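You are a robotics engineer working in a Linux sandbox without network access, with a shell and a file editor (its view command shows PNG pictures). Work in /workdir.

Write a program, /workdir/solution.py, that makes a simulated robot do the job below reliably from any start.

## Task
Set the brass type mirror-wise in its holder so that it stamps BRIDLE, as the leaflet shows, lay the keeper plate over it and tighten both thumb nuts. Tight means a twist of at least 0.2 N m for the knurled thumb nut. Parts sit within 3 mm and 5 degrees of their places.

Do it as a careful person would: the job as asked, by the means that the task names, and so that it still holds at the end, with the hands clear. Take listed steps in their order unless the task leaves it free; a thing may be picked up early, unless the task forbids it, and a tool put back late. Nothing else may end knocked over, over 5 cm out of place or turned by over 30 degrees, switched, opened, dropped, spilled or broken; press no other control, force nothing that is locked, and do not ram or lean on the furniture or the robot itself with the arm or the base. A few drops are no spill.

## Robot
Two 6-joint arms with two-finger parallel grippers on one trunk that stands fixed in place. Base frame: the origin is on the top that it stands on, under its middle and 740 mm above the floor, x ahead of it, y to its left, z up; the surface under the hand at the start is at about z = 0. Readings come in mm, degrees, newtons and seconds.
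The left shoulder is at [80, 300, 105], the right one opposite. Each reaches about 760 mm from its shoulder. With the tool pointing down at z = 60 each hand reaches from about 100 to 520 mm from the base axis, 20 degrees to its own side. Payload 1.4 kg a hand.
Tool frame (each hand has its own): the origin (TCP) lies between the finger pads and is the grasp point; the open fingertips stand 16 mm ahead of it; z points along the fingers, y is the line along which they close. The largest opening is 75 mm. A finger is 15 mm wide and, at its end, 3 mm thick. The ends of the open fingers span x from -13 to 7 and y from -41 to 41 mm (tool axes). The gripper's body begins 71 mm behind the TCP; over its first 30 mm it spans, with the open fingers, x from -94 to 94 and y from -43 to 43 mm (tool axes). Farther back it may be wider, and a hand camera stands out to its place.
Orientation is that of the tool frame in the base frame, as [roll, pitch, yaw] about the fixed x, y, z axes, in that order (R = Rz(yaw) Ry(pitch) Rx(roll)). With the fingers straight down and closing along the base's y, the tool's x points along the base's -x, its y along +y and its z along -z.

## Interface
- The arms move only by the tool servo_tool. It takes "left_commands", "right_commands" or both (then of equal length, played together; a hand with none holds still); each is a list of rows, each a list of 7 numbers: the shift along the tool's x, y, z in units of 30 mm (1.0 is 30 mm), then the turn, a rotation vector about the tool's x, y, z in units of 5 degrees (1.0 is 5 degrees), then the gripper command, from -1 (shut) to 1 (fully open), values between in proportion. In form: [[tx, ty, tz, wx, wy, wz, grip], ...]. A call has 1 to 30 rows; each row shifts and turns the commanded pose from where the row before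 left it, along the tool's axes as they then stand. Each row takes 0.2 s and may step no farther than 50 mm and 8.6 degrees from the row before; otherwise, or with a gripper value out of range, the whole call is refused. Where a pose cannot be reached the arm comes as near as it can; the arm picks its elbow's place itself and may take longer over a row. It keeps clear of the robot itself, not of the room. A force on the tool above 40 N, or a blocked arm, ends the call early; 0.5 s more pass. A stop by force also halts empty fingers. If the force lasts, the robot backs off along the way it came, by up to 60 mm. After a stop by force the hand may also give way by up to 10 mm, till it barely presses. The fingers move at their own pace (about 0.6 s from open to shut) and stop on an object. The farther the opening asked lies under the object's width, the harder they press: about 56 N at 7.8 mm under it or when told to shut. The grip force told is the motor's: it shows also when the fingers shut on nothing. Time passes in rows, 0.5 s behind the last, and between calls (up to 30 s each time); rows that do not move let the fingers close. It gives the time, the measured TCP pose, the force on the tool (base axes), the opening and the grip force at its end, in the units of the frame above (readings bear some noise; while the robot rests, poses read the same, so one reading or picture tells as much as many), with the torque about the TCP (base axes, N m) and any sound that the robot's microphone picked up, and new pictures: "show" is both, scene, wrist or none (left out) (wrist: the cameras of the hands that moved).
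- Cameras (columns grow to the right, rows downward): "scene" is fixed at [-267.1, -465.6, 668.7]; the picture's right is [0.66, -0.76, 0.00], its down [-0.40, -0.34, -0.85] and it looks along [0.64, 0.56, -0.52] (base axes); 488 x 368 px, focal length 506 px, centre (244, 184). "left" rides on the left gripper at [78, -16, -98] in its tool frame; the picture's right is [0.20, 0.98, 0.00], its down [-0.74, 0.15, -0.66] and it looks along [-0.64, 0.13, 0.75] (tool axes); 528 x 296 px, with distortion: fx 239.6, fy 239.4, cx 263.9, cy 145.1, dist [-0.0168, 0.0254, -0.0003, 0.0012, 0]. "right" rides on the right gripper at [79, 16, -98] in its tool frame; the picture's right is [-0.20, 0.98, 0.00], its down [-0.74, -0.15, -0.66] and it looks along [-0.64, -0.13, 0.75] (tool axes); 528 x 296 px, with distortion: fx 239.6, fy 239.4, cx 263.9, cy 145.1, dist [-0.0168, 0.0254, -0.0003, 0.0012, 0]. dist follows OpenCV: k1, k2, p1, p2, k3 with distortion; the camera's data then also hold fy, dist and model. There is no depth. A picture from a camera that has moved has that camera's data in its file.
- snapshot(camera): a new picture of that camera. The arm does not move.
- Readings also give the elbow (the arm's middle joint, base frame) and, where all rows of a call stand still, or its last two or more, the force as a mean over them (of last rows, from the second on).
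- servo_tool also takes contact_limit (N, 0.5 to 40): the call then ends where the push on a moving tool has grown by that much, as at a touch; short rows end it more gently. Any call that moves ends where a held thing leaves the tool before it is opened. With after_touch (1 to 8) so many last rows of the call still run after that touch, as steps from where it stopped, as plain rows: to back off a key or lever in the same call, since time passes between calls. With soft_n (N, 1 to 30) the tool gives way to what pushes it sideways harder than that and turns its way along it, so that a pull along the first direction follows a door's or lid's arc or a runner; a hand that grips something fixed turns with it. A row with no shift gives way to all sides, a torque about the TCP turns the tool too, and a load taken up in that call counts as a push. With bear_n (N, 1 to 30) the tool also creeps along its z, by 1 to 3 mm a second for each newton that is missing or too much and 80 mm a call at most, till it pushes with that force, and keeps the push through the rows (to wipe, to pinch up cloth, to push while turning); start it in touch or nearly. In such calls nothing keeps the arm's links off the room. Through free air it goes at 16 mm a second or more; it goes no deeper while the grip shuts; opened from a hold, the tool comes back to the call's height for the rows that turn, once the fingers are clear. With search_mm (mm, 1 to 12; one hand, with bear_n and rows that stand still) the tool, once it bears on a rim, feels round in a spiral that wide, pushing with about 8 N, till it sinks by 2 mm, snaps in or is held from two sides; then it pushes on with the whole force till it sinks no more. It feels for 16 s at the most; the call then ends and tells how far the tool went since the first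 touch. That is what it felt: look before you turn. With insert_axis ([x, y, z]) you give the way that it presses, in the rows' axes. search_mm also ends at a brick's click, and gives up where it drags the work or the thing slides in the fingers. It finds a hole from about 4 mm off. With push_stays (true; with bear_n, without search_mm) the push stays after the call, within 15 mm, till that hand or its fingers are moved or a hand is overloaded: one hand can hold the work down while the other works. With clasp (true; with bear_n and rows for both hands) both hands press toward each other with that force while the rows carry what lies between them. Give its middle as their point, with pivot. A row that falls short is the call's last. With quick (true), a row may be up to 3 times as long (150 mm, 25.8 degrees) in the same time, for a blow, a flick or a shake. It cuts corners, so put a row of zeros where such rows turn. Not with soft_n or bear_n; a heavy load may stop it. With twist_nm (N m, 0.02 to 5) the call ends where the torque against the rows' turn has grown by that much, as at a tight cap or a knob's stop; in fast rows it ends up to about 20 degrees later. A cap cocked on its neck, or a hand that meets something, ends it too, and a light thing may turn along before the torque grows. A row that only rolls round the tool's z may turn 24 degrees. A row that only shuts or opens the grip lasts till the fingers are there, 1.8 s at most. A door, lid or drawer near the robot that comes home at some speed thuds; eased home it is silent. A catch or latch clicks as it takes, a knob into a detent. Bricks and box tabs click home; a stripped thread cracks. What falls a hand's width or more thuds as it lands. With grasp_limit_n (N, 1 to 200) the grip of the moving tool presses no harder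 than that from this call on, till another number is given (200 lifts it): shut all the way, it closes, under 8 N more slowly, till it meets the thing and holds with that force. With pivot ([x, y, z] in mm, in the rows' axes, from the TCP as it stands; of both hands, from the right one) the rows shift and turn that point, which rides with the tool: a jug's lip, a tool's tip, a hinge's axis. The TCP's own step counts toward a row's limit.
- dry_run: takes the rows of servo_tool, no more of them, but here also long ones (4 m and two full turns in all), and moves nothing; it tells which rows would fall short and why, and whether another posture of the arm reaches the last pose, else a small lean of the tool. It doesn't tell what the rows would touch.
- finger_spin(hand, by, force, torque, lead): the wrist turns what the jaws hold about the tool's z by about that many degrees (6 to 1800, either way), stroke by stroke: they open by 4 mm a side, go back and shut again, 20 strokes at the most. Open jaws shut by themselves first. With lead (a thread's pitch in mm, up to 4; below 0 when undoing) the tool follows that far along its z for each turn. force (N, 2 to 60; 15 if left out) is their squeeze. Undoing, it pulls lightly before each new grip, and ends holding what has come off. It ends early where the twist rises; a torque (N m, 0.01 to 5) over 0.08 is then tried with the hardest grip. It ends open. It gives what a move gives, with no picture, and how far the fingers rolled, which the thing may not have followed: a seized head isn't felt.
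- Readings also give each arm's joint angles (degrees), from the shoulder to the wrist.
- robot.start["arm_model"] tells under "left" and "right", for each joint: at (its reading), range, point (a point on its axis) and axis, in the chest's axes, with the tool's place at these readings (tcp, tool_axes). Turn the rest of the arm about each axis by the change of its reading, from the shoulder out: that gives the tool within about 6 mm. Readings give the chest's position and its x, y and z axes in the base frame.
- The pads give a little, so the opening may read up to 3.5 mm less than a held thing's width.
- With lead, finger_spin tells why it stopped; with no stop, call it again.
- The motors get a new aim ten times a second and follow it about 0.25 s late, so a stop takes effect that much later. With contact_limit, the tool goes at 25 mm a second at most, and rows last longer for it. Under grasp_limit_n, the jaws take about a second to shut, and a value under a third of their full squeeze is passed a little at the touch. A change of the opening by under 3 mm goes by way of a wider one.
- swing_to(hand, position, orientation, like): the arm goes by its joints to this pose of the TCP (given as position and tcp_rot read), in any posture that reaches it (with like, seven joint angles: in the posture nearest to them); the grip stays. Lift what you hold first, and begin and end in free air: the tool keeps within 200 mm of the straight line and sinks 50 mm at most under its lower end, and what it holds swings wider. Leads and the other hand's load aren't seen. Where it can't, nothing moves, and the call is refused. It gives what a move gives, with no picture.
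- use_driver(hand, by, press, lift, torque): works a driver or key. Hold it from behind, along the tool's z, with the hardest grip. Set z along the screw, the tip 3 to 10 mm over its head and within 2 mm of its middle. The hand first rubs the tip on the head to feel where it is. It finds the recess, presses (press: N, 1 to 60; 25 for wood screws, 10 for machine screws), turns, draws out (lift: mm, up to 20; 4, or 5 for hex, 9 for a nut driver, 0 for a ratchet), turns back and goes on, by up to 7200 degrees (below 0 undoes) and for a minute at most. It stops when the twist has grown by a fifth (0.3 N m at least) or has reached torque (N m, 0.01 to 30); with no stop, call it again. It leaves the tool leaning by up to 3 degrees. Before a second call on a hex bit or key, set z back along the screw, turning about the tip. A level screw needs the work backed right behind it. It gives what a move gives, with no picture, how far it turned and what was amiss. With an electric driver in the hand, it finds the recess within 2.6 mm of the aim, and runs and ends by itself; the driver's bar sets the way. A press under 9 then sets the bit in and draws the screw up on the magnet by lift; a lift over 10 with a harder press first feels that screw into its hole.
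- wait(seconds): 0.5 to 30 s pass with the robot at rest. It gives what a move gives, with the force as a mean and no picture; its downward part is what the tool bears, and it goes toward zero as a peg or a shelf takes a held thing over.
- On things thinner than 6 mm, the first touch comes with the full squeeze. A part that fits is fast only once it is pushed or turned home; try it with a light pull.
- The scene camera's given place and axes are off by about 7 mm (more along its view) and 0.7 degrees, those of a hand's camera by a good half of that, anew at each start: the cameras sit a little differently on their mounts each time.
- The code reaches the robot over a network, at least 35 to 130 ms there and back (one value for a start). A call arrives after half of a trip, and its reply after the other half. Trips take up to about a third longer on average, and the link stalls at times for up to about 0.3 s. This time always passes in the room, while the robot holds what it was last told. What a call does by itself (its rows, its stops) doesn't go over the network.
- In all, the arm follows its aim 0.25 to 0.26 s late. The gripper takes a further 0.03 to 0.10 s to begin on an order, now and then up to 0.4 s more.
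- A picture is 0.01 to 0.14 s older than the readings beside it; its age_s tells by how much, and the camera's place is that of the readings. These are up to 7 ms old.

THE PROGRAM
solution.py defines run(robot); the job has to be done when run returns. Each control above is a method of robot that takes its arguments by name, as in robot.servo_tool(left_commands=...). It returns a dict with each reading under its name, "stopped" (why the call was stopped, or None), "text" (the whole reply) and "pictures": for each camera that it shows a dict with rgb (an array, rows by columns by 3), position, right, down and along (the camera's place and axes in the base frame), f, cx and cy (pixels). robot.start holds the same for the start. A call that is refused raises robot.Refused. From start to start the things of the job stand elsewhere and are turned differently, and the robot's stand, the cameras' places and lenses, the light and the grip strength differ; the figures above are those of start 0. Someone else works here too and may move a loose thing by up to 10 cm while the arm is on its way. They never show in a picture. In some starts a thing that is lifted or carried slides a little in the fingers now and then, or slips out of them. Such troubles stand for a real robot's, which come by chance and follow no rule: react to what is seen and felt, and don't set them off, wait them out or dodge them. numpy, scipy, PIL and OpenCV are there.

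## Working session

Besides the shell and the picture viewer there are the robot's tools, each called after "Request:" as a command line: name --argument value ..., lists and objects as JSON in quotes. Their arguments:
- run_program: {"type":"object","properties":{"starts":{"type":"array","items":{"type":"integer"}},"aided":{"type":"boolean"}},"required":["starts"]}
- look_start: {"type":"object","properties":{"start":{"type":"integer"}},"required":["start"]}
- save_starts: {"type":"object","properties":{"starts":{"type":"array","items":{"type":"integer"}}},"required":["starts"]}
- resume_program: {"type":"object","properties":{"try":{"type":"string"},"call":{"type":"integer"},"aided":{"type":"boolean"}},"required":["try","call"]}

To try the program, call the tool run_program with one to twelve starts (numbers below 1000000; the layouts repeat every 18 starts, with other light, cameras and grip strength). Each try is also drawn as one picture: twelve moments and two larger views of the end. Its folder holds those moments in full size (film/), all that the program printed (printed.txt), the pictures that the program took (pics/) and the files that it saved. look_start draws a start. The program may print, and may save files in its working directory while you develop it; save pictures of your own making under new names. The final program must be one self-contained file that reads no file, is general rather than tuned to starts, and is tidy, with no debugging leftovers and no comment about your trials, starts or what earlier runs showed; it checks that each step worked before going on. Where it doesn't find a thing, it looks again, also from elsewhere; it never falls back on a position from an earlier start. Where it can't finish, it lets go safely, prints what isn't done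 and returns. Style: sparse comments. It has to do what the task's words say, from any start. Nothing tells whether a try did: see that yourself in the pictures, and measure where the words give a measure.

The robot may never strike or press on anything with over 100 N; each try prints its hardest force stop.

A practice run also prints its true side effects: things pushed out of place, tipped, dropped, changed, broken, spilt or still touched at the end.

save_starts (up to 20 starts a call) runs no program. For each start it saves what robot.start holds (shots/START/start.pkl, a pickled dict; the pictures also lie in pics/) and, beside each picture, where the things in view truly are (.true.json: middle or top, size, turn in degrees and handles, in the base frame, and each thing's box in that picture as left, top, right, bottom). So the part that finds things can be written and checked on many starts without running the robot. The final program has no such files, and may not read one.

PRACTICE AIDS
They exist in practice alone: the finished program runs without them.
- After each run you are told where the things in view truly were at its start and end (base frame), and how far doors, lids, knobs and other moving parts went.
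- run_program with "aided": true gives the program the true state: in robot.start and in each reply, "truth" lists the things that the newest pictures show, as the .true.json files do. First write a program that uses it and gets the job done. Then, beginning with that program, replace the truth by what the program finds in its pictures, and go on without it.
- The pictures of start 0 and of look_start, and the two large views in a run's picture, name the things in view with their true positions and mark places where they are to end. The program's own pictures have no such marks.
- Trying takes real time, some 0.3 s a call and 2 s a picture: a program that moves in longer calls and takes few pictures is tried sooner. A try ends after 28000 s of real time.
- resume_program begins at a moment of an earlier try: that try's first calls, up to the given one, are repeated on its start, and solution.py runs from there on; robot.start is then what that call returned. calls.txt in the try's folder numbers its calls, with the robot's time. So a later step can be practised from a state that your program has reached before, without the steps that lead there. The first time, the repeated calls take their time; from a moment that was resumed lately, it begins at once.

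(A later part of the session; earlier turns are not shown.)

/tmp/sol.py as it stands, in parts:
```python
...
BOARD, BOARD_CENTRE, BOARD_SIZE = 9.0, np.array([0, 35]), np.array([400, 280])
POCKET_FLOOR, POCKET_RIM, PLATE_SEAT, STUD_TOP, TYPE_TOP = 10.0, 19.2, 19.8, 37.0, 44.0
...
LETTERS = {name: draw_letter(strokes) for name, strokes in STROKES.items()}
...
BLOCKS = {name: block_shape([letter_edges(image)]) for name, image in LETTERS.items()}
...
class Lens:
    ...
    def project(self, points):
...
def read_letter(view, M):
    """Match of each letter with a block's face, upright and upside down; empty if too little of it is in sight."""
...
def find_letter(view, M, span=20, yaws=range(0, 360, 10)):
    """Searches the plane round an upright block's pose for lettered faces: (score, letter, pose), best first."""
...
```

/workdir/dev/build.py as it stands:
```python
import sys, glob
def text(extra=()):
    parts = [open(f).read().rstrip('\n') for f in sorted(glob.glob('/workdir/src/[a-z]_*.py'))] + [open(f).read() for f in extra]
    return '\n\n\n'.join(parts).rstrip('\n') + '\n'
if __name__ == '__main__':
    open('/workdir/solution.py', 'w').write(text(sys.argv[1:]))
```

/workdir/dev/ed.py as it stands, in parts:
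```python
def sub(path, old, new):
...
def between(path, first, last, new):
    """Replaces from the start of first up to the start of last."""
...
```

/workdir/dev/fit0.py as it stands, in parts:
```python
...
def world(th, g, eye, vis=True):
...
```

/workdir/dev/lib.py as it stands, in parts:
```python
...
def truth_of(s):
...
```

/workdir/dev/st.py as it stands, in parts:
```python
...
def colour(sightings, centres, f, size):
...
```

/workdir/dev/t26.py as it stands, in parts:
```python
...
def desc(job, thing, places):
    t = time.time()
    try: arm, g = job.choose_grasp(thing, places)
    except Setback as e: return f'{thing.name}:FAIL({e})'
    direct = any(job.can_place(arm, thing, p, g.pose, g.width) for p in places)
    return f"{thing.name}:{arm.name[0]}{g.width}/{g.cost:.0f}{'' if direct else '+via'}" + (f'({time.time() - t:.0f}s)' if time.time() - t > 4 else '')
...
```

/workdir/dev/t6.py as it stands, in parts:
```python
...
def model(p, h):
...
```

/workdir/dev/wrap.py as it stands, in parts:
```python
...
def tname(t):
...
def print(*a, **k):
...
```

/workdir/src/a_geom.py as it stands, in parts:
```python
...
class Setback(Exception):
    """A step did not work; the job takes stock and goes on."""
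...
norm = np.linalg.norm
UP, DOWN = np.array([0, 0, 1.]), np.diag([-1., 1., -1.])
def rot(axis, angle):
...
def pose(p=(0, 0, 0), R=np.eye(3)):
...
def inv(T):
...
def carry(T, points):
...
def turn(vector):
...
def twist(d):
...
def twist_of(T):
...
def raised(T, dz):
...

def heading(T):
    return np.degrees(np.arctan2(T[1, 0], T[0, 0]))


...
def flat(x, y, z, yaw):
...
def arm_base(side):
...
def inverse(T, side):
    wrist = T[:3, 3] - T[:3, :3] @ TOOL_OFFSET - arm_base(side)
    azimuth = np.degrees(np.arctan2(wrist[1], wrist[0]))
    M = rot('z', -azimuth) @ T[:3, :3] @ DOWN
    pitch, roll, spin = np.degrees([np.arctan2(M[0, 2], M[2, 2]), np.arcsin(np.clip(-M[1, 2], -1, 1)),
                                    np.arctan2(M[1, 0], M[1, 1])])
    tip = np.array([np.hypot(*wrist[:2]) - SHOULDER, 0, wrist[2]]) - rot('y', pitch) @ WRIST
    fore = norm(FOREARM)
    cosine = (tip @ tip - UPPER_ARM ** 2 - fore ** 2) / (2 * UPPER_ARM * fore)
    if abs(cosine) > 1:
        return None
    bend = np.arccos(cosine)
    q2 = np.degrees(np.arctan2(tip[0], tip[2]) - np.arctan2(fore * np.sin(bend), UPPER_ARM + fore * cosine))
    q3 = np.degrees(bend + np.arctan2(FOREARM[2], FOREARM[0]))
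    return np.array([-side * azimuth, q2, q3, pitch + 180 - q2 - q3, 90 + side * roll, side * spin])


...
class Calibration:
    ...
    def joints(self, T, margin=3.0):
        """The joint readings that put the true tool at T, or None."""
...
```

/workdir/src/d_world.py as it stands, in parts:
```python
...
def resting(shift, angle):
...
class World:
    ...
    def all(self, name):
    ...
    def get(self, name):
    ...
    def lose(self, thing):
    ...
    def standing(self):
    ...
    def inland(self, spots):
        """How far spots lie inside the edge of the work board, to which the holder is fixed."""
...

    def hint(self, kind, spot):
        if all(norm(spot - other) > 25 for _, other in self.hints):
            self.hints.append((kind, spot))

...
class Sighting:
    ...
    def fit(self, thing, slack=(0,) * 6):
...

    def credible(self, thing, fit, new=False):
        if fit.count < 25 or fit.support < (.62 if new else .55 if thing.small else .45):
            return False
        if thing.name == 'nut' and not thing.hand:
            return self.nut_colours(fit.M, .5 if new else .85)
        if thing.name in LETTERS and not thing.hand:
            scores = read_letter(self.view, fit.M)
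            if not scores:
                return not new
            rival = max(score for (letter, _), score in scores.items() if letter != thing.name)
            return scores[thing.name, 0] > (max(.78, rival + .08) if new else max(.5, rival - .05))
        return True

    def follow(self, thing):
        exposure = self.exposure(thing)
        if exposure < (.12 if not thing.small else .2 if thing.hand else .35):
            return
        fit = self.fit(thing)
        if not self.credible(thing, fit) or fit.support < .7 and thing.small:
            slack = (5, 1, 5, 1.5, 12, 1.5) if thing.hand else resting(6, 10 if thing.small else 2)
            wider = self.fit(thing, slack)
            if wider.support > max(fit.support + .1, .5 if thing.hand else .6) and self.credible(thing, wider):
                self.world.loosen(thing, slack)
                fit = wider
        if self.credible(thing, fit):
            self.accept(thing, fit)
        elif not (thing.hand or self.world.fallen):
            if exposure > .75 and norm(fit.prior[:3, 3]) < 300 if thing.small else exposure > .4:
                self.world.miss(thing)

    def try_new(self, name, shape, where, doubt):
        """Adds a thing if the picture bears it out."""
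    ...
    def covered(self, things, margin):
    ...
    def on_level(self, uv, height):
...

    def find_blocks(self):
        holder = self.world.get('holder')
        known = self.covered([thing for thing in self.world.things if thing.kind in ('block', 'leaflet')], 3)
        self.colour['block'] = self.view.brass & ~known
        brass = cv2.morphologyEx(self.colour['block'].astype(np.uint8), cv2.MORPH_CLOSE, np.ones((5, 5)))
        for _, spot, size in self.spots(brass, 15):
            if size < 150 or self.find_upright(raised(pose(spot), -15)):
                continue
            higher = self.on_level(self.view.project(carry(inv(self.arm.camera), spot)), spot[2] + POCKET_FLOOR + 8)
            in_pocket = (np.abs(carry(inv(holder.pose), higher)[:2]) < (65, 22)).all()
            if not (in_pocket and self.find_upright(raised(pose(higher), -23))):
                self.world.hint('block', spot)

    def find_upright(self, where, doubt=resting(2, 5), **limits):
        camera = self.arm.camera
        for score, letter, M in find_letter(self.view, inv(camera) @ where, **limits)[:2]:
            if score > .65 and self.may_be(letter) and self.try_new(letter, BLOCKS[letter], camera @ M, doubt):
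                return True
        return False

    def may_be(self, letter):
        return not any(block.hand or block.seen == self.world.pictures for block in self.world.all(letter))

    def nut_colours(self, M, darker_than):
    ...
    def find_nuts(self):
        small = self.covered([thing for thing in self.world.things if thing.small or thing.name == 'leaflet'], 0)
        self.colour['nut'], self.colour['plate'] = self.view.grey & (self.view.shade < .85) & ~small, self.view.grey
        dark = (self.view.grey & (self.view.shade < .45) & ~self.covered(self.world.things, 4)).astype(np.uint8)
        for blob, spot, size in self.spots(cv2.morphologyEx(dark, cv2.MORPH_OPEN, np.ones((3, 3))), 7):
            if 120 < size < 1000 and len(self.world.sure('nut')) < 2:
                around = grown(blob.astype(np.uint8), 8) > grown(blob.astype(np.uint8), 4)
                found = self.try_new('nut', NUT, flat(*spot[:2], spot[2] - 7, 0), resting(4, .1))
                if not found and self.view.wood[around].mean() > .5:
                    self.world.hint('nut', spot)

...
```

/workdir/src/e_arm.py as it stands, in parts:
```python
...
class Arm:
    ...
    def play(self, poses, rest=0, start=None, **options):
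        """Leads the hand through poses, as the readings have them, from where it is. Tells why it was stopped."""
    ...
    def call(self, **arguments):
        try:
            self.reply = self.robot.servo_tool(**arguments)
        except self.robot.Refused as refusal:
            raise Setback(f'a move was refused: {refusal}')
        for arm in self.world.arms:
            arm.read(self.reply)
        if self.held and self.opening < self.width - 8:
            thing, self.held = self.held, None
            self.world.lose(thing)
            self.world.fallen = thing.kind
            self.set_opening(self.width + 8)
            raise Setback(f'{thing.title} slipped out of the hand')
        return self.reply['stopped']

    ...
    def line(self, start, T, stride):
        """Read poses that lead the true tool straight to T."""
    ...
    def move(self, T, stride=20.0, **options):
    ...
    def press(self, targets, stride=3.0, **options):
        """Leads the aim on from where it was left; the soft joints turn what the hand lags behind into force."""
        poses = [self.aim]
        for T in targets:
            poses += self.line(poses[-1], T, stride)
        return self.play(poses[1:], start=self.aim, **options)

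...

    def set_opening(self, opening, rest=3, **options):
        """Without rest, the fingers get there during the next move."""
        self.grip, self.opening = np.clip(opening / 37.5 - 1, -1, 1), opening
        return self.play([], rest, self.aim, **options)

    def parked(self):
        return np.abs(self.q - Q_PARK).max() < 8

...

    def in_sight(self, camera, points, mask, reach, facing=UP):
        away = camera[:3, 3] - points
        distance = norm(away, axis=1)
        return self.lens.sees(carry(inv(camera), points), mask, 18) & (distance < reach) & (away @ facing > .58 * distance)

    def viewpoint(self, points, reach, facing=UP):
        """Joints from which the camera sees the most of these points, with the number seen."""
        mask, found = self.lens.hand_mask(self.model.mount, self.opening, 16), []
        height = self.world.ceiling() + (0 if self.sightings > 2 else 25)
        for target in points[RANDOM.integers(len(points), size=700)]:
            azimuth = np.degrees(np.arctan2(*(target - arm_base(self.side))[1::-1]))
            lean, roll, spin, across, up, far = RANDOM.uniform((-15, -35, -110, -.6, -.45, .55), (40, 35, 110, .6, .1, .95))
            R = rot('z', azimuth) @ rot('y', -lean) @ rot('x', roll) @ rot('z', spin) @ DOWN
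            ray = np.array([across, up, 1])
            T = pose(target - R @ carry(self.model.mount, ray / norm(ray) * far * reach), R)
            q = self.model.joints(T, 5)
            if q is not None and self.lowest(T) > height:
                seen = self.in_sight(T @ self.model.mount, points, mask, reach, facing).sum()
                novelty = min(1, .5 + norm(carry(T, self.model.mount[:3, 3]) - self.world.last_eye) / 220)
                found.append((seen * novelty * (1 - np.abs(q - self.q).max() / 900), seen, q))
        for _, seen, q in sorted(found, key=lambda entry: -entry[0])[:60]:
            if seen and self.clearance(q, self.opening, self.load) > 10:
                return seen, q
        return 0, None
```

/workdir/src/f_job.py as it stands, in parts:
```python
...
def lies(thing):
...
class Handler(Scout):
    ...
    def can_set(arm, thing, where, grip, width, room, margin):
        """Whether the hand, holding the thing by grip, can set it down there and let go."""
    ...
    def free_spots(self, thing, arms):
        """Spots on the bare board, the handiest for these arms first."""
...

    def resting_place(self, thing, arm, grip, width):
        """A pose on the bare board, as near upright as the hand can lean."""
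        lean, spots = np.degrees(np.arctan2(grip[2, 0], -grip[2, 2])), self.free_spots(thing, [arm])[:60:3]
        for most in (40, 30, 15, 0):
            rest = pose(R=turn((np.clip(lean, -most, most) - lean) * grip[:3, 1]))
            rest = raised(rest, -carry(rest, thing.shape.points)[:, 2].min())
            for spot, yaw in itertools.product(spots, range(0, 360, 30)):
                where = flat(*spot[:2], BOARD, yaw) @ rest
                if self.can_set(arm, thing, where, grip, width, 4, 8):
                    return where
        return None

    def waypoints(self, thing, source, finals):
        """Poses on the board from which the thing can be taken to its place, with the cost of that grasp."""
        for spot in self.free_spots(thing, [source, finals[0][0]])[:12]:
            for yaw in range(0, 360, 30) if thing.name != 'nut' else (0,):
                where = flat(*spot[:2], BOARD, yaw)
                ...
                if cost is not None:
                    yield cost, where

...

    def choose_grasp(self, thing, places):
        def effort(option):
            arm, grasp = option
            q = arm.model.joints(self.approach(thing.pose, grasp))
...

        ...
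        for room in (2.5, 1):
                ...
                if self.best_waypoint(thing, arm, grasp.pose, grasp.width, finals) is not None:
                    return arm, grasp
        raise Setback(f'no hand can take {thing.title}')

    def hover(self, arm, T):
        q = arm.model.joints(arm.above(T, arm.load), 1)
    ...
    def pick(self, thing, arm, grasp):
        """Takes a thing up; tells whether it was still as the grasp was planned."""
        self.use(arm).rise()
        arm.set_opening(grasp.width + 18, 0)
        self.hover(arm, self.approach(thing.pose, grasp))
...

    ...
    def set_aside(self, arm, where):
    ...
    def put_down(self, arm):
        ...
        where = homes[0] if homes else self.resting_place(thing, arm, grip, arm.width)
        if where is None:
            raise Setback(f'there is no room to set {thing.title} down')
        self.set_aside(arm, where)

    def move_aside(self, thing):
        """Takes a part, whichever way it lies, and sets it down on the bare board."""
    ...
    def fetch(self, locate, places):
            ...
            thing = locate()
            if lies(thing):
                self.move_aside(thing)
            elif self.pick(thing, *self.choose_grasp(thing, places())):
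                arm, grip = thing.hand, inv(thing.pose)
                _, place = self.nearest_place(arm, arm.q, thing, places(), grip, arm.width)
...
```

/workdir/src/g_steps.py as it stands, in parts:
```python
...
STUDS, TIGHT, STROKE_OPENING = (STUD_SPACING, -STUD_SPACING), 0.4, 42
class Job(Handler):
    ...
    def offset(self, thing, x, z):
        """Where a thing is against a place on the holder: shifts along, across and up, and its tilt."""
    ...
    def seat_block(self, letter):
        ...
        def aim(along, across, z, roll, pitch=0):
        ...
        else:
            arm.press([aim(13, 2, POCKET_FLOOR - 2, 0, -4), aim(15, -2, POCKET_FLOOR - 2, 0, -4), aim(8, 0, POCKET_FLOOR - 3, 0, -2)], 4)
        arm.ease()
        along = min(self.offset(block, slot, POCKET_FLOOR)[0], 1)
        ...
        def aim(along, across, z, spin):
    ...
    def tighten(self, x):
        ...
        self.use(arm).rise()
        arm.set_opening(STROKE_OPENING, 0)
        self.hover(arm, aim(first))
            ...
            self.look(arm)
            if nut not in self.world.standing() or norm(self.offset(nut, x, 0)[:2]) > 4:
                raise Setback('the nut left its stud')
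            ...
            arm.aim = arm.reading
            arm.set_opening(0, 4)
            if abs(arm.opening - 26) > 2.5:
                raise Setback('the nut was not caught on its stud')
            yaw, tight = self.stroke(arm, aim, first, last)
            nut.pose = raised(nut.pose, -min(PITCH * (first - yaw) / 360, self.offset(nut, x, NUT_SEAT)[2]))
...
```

View /tmp/m.png

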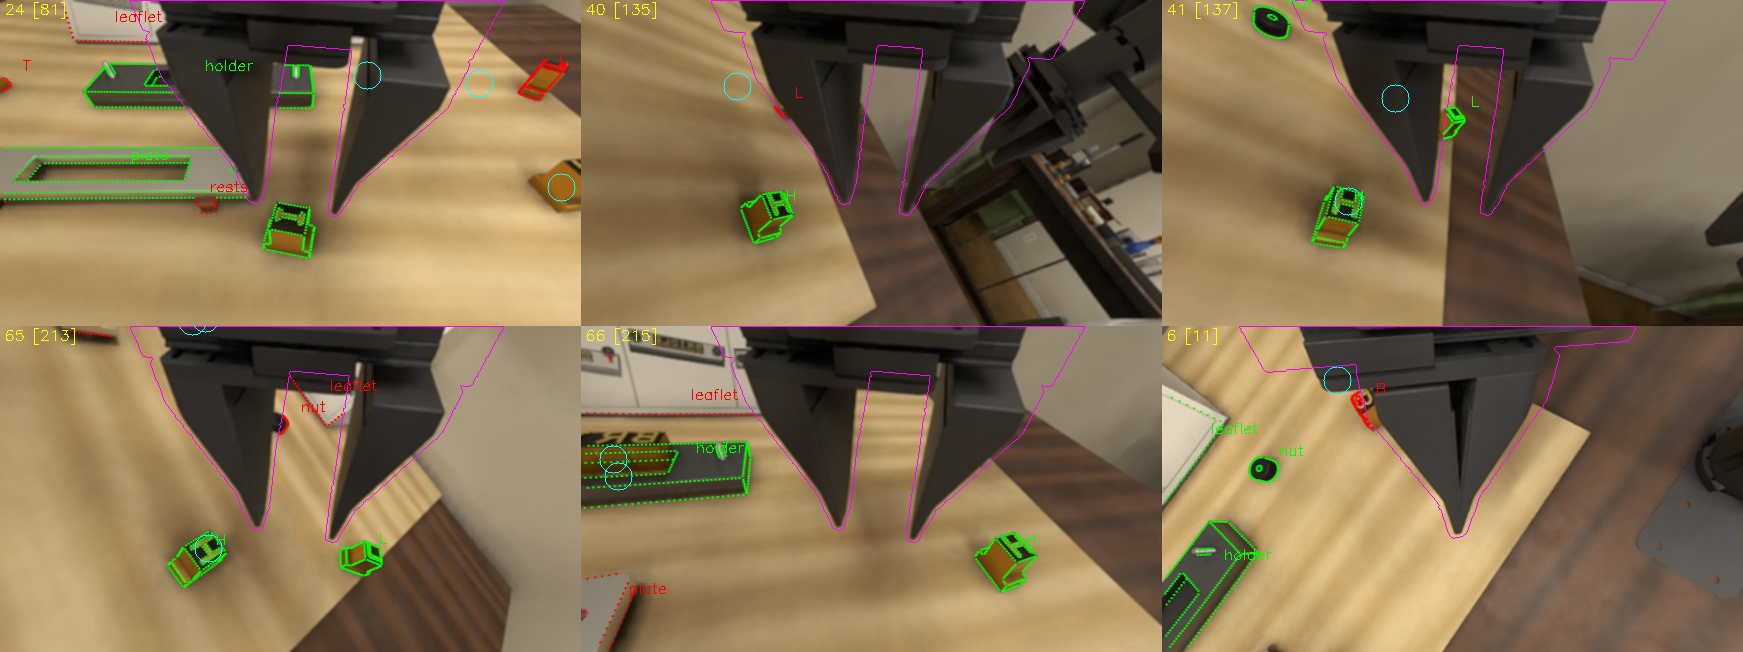

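```bash
cd /workdir/dev; python3 - <<'EOF'
from ed import *
# 7: letters
between('d_world.py', '    def credible(self', '    def follow(self', '''    def credible(self, thing, fit, new=False):
        """A clearly read letter makes up for faint edges, such as those between blocks in a row."""
        needed = .62 if new else .55 if thing.small else .45
        if fit.count < 25 or thing.name == 'nut' and not thing.hand and not self.nut_colours(fit.M, .5 if new else .85):
            return False
        if thing.name in LETTERS and not thing.hand:
            scores = read_letter(self.view, fit.M)
            if not scores:
                return not new and fit.support > needed
            own, rival = scores[thing.name, 0], max(score for (letter, _), score in scores.items() if letter != thing.name)
            if own < (max(.78, rival + .08) if new else max(.5, rival - .05)):
                return False
            needed -= .22 * (own > max(.85, rival + .08))
        return fit.support > needed

''')
# hints on blocks just found
between('d_world.py', '    def find_blocks(self', '    def may_be(self', '''    def find_blocks(self):
        def known():
            return self.covered([thing for thing in self.world.things if thing.kind in ('block', 'leaflet')], 3)

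        self.colour['block'] = self.view.brass & ~known()
        brass = cv2.morphologyEx(self.colour['block'].astype(np.uint8), cv2.MORPH_CLOSE, np.ones((5, 5)))
        for blob, spot, size in self.spots(brass, 15):
            if size < 150 or known()[blob].mean() > .7 or self.find_upright(raised(pose(spot), -15)):
                continue
            higher = self.on_level(self.view.project(carry(inv(self.arm.camera), spot)), spot[2] + POCKET_FLOOR + 8)
            in_pocket = (np.abs(carry(inv(self.world.get('holder').pose), higher)[:2]) < (65, 22)).all()
            if not (in_pocket and self.find_upright(raised(pose(higher), -23))):
                self.world.hint('block', spot)

    def find_upright(self, where, **limits):
        camera, doubt = self.arm.camera, self.world.doubt_at(where[:3, 3], 2, 5)
        for score, letter, M in find_letter(self.view, inv(camera) @ where, **limits)[:2]:
            if score > .65 and self.may_be(letter) and self.try_new(letter, BLOCKS[letter], camera @ M, doubt):
                return True
        return False

''')
# 1: level in doubt near the board's edge
sub('d_world.py', '''    def hint(self, kind, spot):''', '''    def doubt_at(self, spot, shift, angle):
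        """Near the board's edge a thing may stand on the board or on the table."""
        return resting(shift, angle) + (abs(self.inland(spot)) < 50) * np.array([3, 3, 6, 0, 0, 0])

    def hint(self, kind, spot):''')
sub('d_world.py', "spot[2] - 7, 0), resting(4, .1))", "spot[2] - 7, 0), self.world.doubt_at(spot, 4, .1))")
# 4: late fingers
between('e_arm.py', '    def set_opening(self', '    def parked(self', '''    def set_opening(self, opening, wait=True):
        """Without waiting, the fingers get there during the next move."""
        self.grip, self.opening = np.clip(opening / 37.5 - 1, -1, 1), opening
        if wait:
            self.await_fingers(opening, 3)

    def grasp(self, width):
        """Shuts the fingers and tells whether they hold something that wide."""
        self.set_opening(0, False)
        return self.await_fingers(width - 1, 4)

    def await_fingers(self, opening, rows):
        for _ in range(3):
            self.play([], rows, self.aim)
            if abs(self.opening - opening) < 3.2:
                return True
        return False

''')
sub('f_job.py', "arm.set_opening(grasp.width + 18, 0)", "arm.set_opening(grasp.width + 18, False)")
sub('f_job.py', '''        arm.set_opening(0, 4)
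        if abs(arm.opening - grasp.width + 1.5) > 3.5:
''', '''        if not arm.grasp(grasp.width):
''')
sub('g_steps.py', "arm.set_opening(STROKE_OPENING, 0)", "arm.set_opening(STROKE_OPENING, False)")
# 5: a visual miss alone does not end the tightening
sub('g_steps.py', '''            if nut not in self.world.standing() or norm(self.offset(nut, x, 0)[:2]) > 4:''', '''            if nut not in self.world.things or norm(self.offset(nut, x, 0)[:2]) > 4:''')
sub('g_steps.py', '''            arm.set_opening(0, 4)
            if abs(arm.opening - 26) > 2.5:
                raise Setback('the nut was not caught on its stud')
''', '''            if not arm.grasp(grasp.width):
                raise Setback('the nut was not caught on its stud')
            nut.misses = 0
''')
# 6: virtual targets beyond reach
sub('e_arm.py', '''            poses += self.line(poses[-1], T, stride)
''', '''            nearer = [self.tool @ twist(share * twist_of(inv(self.tool) @ T)) for share in (1, .85, .7, .5, .3)]
            poses += self.line(poses[-1], next((N for N in nearer if self.model.joints(N, .5) is not None), T), stride)
''')
# 3: closing up the row with the foot lifted off the floor
sub('g_steps.py', '''            arm.press([aim(13, 2, POCKET_FLOOR - 2, 0, -4), aim(15, -2, POCKET_FLOOR - 2, 0, -4), aim(8, 0, POCKET_FLOOR - 3, 0, -2)], 4)
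''', '''            arm.press([aim(8, 0, POCKET_FLOOR + 1, 0, -2), aim(17, 2, POCKET_FLOOR + 2, 0, -4), aim(19, -2, POCKET_FLOOR + 2, 0, -4),
                       aim(11, 0, POCKET_FLOOR - 3, 0, -2)], 4)
''')
# 8: a block that stays lying is laid with its face toward the arm
between('f_job.py', '    def resting_place(self', '    def waypoints(self', '''    def resting_place(self, thing, arm, grip, width):
        """A pose on the bare board: upright if the hand can lean that far, else lying with its top toward the arm."""
        lean, spots = np.degrees(np.arctan2(grip[2, 0], -grip[2, 2])), self.free_spots(thing, [arm])[:60:3]
        topples = 60 if thing.name == 'nut' else 28
        tilts = [max(abs(lean) - most, 0) for most in (40, 30, 15, 0)]
        for angle in dict.fromkeys(90 if topples < angle < 90 else angle for angle in tilts):
            rest = pose(R=turn(-np.sign(lean) * angle * grip[:3, 1]))
            rest = raised(rest, -carry(rest, thing.shape.points)[:, 2].min())
            for spot, yaw in itertools.product(spots, sorted(range(-150, 181, 30), key=abs)):
                where = flat(*spot[:2], BOARD, yaw + azimuth(arm_base(arm.side) - spot) - azimuth(rest[:, 2])) @ rest
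                if self.can_set(arm, thing, where, grip, width, 4, 8):
                    return where
        return None

''')
sub('a_geom.py', '''def heading(T):
    return np.degrees(np.arctan2(T[1, 0], T[0, 0]))
''', '''def azimuth(vector):
    return np.degrees(np.arctan2(vector[1], vector[0]))


def heading(T):
    return azimuth(T[:, 0])
''')
sub('a_geom.py', '''    azimuth = np.degrees(np.arctan2(wrist[1], wrist[0]))
    M = rot('z', -azimuth) @''', '''    M = rot('z', -azimuth(wrist)) @''')
sub('a_geom.py', "-side * azimuth, q2", "-side * azimuth(wrist), q2")
sub('e_arm.py', '''            azimuth = np.degrees(np.arctan2(*(target - arm_base(self.side))[1::-1]))
''', '')
sub('e_arm.py', "R = rot('z', azimuth) @", "R = rot('z', azimuth(target - arm_base(self.side))) @")
# 2: waypoints and fallbacks
sub('f_job.py', "self.free_spots(thing, [source, finals[0][0]])[:12]", "self.free_spots(thing, [source, finals[0][0]])[:60:3]")
sub('f_job.py', '''                    return arm, grasp
        raise Setback(f'no hand can take {thing.title}')
''', '''                    return arm, grasp
        return None
''')
sub('f_job.py', '''    def choose_grasp(self, thing, places):
''', '''    def choose_grasp(self, thing, places):
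        """An arm and a grasp that take the thing to one of the places, or else to a waypoint."""
''')
sub('f_job.py', '''                    return
        raise Setback(f'no hand can take {thing.title}')
''', '''                    return
        self.world.lose(thing)
        raise Setback(f'no hand can take {thing.title}')
''')
sub('f_job.py', '''            if lies(thing):
                self.move_aside(thing)
            elif self.pick(thing, *self.choose_grasp(thing, places())):
''', '''            choice = None if lies(thing) else self.choose_grasp(thing, places())
            if not choice:
                self.move_aside(thing)
            elif self.pick(thing, *choice):
''')
sub('f_job.py', '''                if where is None:
                    raise Setback(f'there is no room to set {thing.title} down')
                self.set_aside(arm, where)
        raise''', '''                if where is None:
                    self.put_down(arm)
                else:
                    self.set_aside(arm, where)
        raise''')
sub('e_arm.py', "def in_sight(self, camera, points, mask, reach, facing=UP):", "def in_sight(self, camera, points, mask, reach):")
sub('e_arm.py', "(away @ facing > .58 * distance)", "(away[:, 2] > .58 * distance)")
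sub('e_arm.py', "def viewpoint(self, points, reach, facing=UP):", "def viewpoint(self, points, reach):")
sub('e_arm.py', "mask, reach, facing).sum()", "mask, reach).sum()")
EOF
grep -n "set_opening" ../src/*.py; sed -i 's/try: arm, g = job.choose_grasp(thing, places)/try: arm, g = job.choose_grasp(thing, places) or 1 \/ 0/; s/except Setback as e/except (Setback, ZeroDivisionError) as e/' t26.py; time python3 t26.py; time python3 t24.py
```

```text
../src/e_arm.py:148:            self.set_opening(self.width + 8)
../src/e_arm.py:233:    def set_opening(self, opening, wait=True):
../src/e_arm.py:241:        self.set_opening(0, False)
../src/f_job.py:110:            arm.set_opening(0)
../src/f_job.py:283:        arm.set_opening(grasp.width + 18, False)
../src/f_job.py:298:            arm.set_opening(grasp.width + 18)
../src/f_job.py:315:        arm.set_opening(arm.width + gap)
../src/g_steps.py:232:        arm.set_opening(STROKE_OPENING, False)
../src/g_steps.py:248:            arm.set_opening(STROKE_OPENING)
../src/g_steps.py:269:                arm.set_opening(STROKE_OPENING)
0 B:l22/0 R:l20/25+via I:r22/0+via D:l22/0 L:l22/0 E:l22/30 plate:l46/0 nut:r26/10 nut:l26/0
1 B:r22/30 R? I:r20/5+via D:l22/0 L:r22/0+via E:l22/0 plate:l46/0 nut:l26/0 nut:l26/0
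2 B:r22/0+via R:l22/20 I:l22/40 D:l22/10 L:l22/40 E:l22/40 plate:l46/10 nut:r26/10 nut:l26/10
3 B:l22/0 R:l22/10+via I:l22/40 D:l20/5+via L:l22/40 E:l20/5+via plate:l46/0 nut:l26/0 nut:l26/0
4 B:r22/0+via R:l22/10+via I:l22/0 D:l22/40 L:l22/0 E:l22/0+via plate:l46/0 nut:r26/10 nut:l26/10
5 B? R:l22/20 I:r22/20+via D:l22/10 L:r22/0+via E:l22/0 plate:l46/10 nut:r26/20 nut:l26/0
6 B:l20/25 R:l22/0+via I:l22/10 D:l22/40 L:l22/40 E:l22/20+via plate:l46/10 nut:r26/10 nut:l26/10
7 B:l22/20 R? I:l22/40 D:l22/0 L:r22/0+via E:l22/0 plate:l46/10 nut:r26/10 nut:l26/0
8 B:l22/30+via R:l22/0+via I:r22/0+via D:l22/0 L:l22/40 E:l22/10+via plate:l46/10 nut:r26/20 nut:l26/10
9 B:r20/35 R:l22/10 I:l22/0 D:l22/0 L:r22/0+via E? plate:l46/0 nut:r26/10 nut:l26/0
10 B:l22/10 R:l22/0+via I? D:l22/0 L:l22/0 E:l22/10 plate:l46/0 nut:l26/0 nut:l26/0
11 B:r22/20 R:l22/10 I:l22/10 D:l22/0 L:r22/0+via E:l22/10 plate:l46/0 nut:l26/0 nut:l26/0
12 B:r22/20 R:l22/10 I:l22/40 D:l22/30+via L:l22/40 E:l22/40 plate:l46/0 nut:l26/0 nut:l26/0
13 B:r22/0+via R:l22/20 I:r22/20+via D:l22/40 L:r22/0+via E:l22/0 plate:l46/10 nut:r26/10 nut:l26/0
14 B:r20/35 R:l22/0+via I:r20/5+via D:l22/0 L:r22/0+via E:l22/10+via plate:l46/10 nut:r26/10 nut:l26/20
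15 B:r20/5+via R:l22/20 I:r22/0+via D:l22/40 L:r22/0+via E:l22/10+via plate:l46/10 nut:r26/10 nut:l26/0
16 B:l22/40 R:l22/0 I:r20/35+via D:l22/0 L:l22/40 E:l22/10 plate:l46/0 nut:r26/20 nut:l26/10
17 B:l22/0 R:l22/10 I:l22/40 D:l22/0 L:l22/40 E:l22/10+via plate:l46/0 nut:r26/0 nut:l26/0
017_start16 (27, 28) block hints [('block', array([401., 229.,  24.]))] [('block', array([408., 233.,  24.]))] 8.8s
    block new err [ 2.77  4.4  -0.52] tilt 179 true tilt [180]
       room 3 left width 20 cost 230 steep 41 lift 0.0 rest 100 (384 options, 0.1s)
017_start16 (31, 32) block hints [('block', array([495., 201.,  24.]))] [('block', array([505., 187.,  24.])), ('block', array([423., 243.,  24.]))] 8.2s
    D new err [ 4.77  4.69 -0.98] tilt 1 true tilt [0]
       room 3 left width 22 cost 10 steep 10 lift 0.0 rest 0 (72 options, 0.0s)
017_start16 (37, 38) block hints [('block', array([461.,  33.,  24.])), ('block', array([496., 202.,  24.]))] [('block', array([405., 238.,  24.])), ('block', array([464.,  14.,  24.]))] 7.0s
    L new err [ 4.92  3.64 -0.33] tilt 0 true tilt [0]
       room 3 left width 22 cost 20 steep 20 lift 0.0 rest 0 (72 options, 0.0s)
017_start16 (41, 42) block hints [('block', array([491., 199.,  24.])), ('block', array([533.,  65.,  24.]))] [('block', array([455.,  29.,  24.])), ('block', array([493., 209.,  24.])), ('block', array([534.,  63.,  24.]))] 6.4s
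    block new err [ 4.57  3.91 -1.28] tilt 89 true tilt [90]
       room 3 left width 32 cost 106 steep 26 lift 0.0 rest 23 (320 options, 0.1s)
017_start3 (23, 24) block hints [('block', array([407., 286.,  24.]))] [('block', array([408., 283.,  24.]))] 6.5s
    block new err [ 4.73  2.36 -0.58] tilt 105 true tilt [103]
       room 3 left width 20 cost 88 steep 35 lift 0.0 rest 90 (208 options, 0.1s)
017_start12 (22, 23) block hints [('block', array([387., 240.,  24.]))] [('block', array([399., 246.,  24.]))] 2.2s
    I new err [ 4.24  4.39 -1.05] tilt 1 true tilt [0]
       room 3 left width 20 cost 5 steep 1 lift 0.0 rest 0 (72 options, 0.0s)
017_start12 (23, 24) block hints [('block', array([399., 246.,  24.]))] [('block', array([399., 250.,  24.]))] 6.9s
    I new err [ 4.18  4.5  -0.68] tilt 0 true tilt [0]
       room 3 left width 20 cost 5 steep 0 lift 0.0 rest 0 (72 options, 0.0s)
017_start11 (21, 22) nut hints [] [] 1.5s
    nut new err [ 3.21  5.35 -0.42] tilt 0 true tilt [0]
       room 3 left width 26 cost 0 steep 0 lift 0.0 rest 0 (216 options, 0.0s)
017_start11 (17, 18) nut hints [] [] 0.8s
    nut new err [ 3.74  5.93 -0.44] tilt 0 true tilt [0]
       room 3 right width 26 cost 40 steep 40 lift 0.0 rest 0 (216 options, 0.1s)
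017_start5 (74, 75) plate hints [] [] 7.8s
    plate new err [-6.32  3.56 -0.83] tilt 13 true tilt [13]
       room 3 left width 46 cost 0 steep 13 lift 0.0 rest 0 (20 options, 0.0s)
017_start5 (76, 77) plate hints [] [] 7.3s
    plate new err [-5.72  3.46 -1.42] tilt 14 true tilt [13]
       room 3 left width 46 cost 0 steep 14 lift 0.0 rest 0 (20 options, 0.0s)
real	0m16.143s
user	0m30.889s
sys	0m0.117s

real	0m36.502s
user	1m6.432s
sys	0m4.900s
```

```bash
cd /workdir/dev; python3 - <<'EOF'
from lib import *
for s in range(18):
    T = truth_of(s); names = {tname(t) for t in T}
    print(s, 'unseen', [L for L in 'BRIDLEHPT' if L not in names], 'odd', [(tname(t), t['centre'], t['tilt'], t['foot_top_z']) for t in T if tname(t) not in (None, 'leaflet', 'holder', 'plate') and (t['tilt'] > 3 or abs(t['foot_top_z'][0] - 9) > 1.5)])
EOF
cd ..; python3 dev/build.py dev/wrap.py dev/x9.py
```

```text
0 unseen [] odd []
1 unseen ['R', 'H'] odd []
2 unseen [] odd []
3 unseen ['H'] odd []
4 unseen [] odd []
5 unseen ['B', 'H'] odd []
6 unseen [] odd []
7 unseen ['R'] odd []
8 unseen [] odd []
9 unseen [] odd [('E', [355.0, 562.0, 10.0], 90, [0.0, 20.0])]
10 unseen ['I', 'H'] odd []
11 unseen ['H'] odd []
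12 unseen ['P'] odd []
13 unseen [] odd []
14 unseen [] odd []
15 unseen [] odd []
16 unseen [] odd []
17 unseen ['P'] odd []
```

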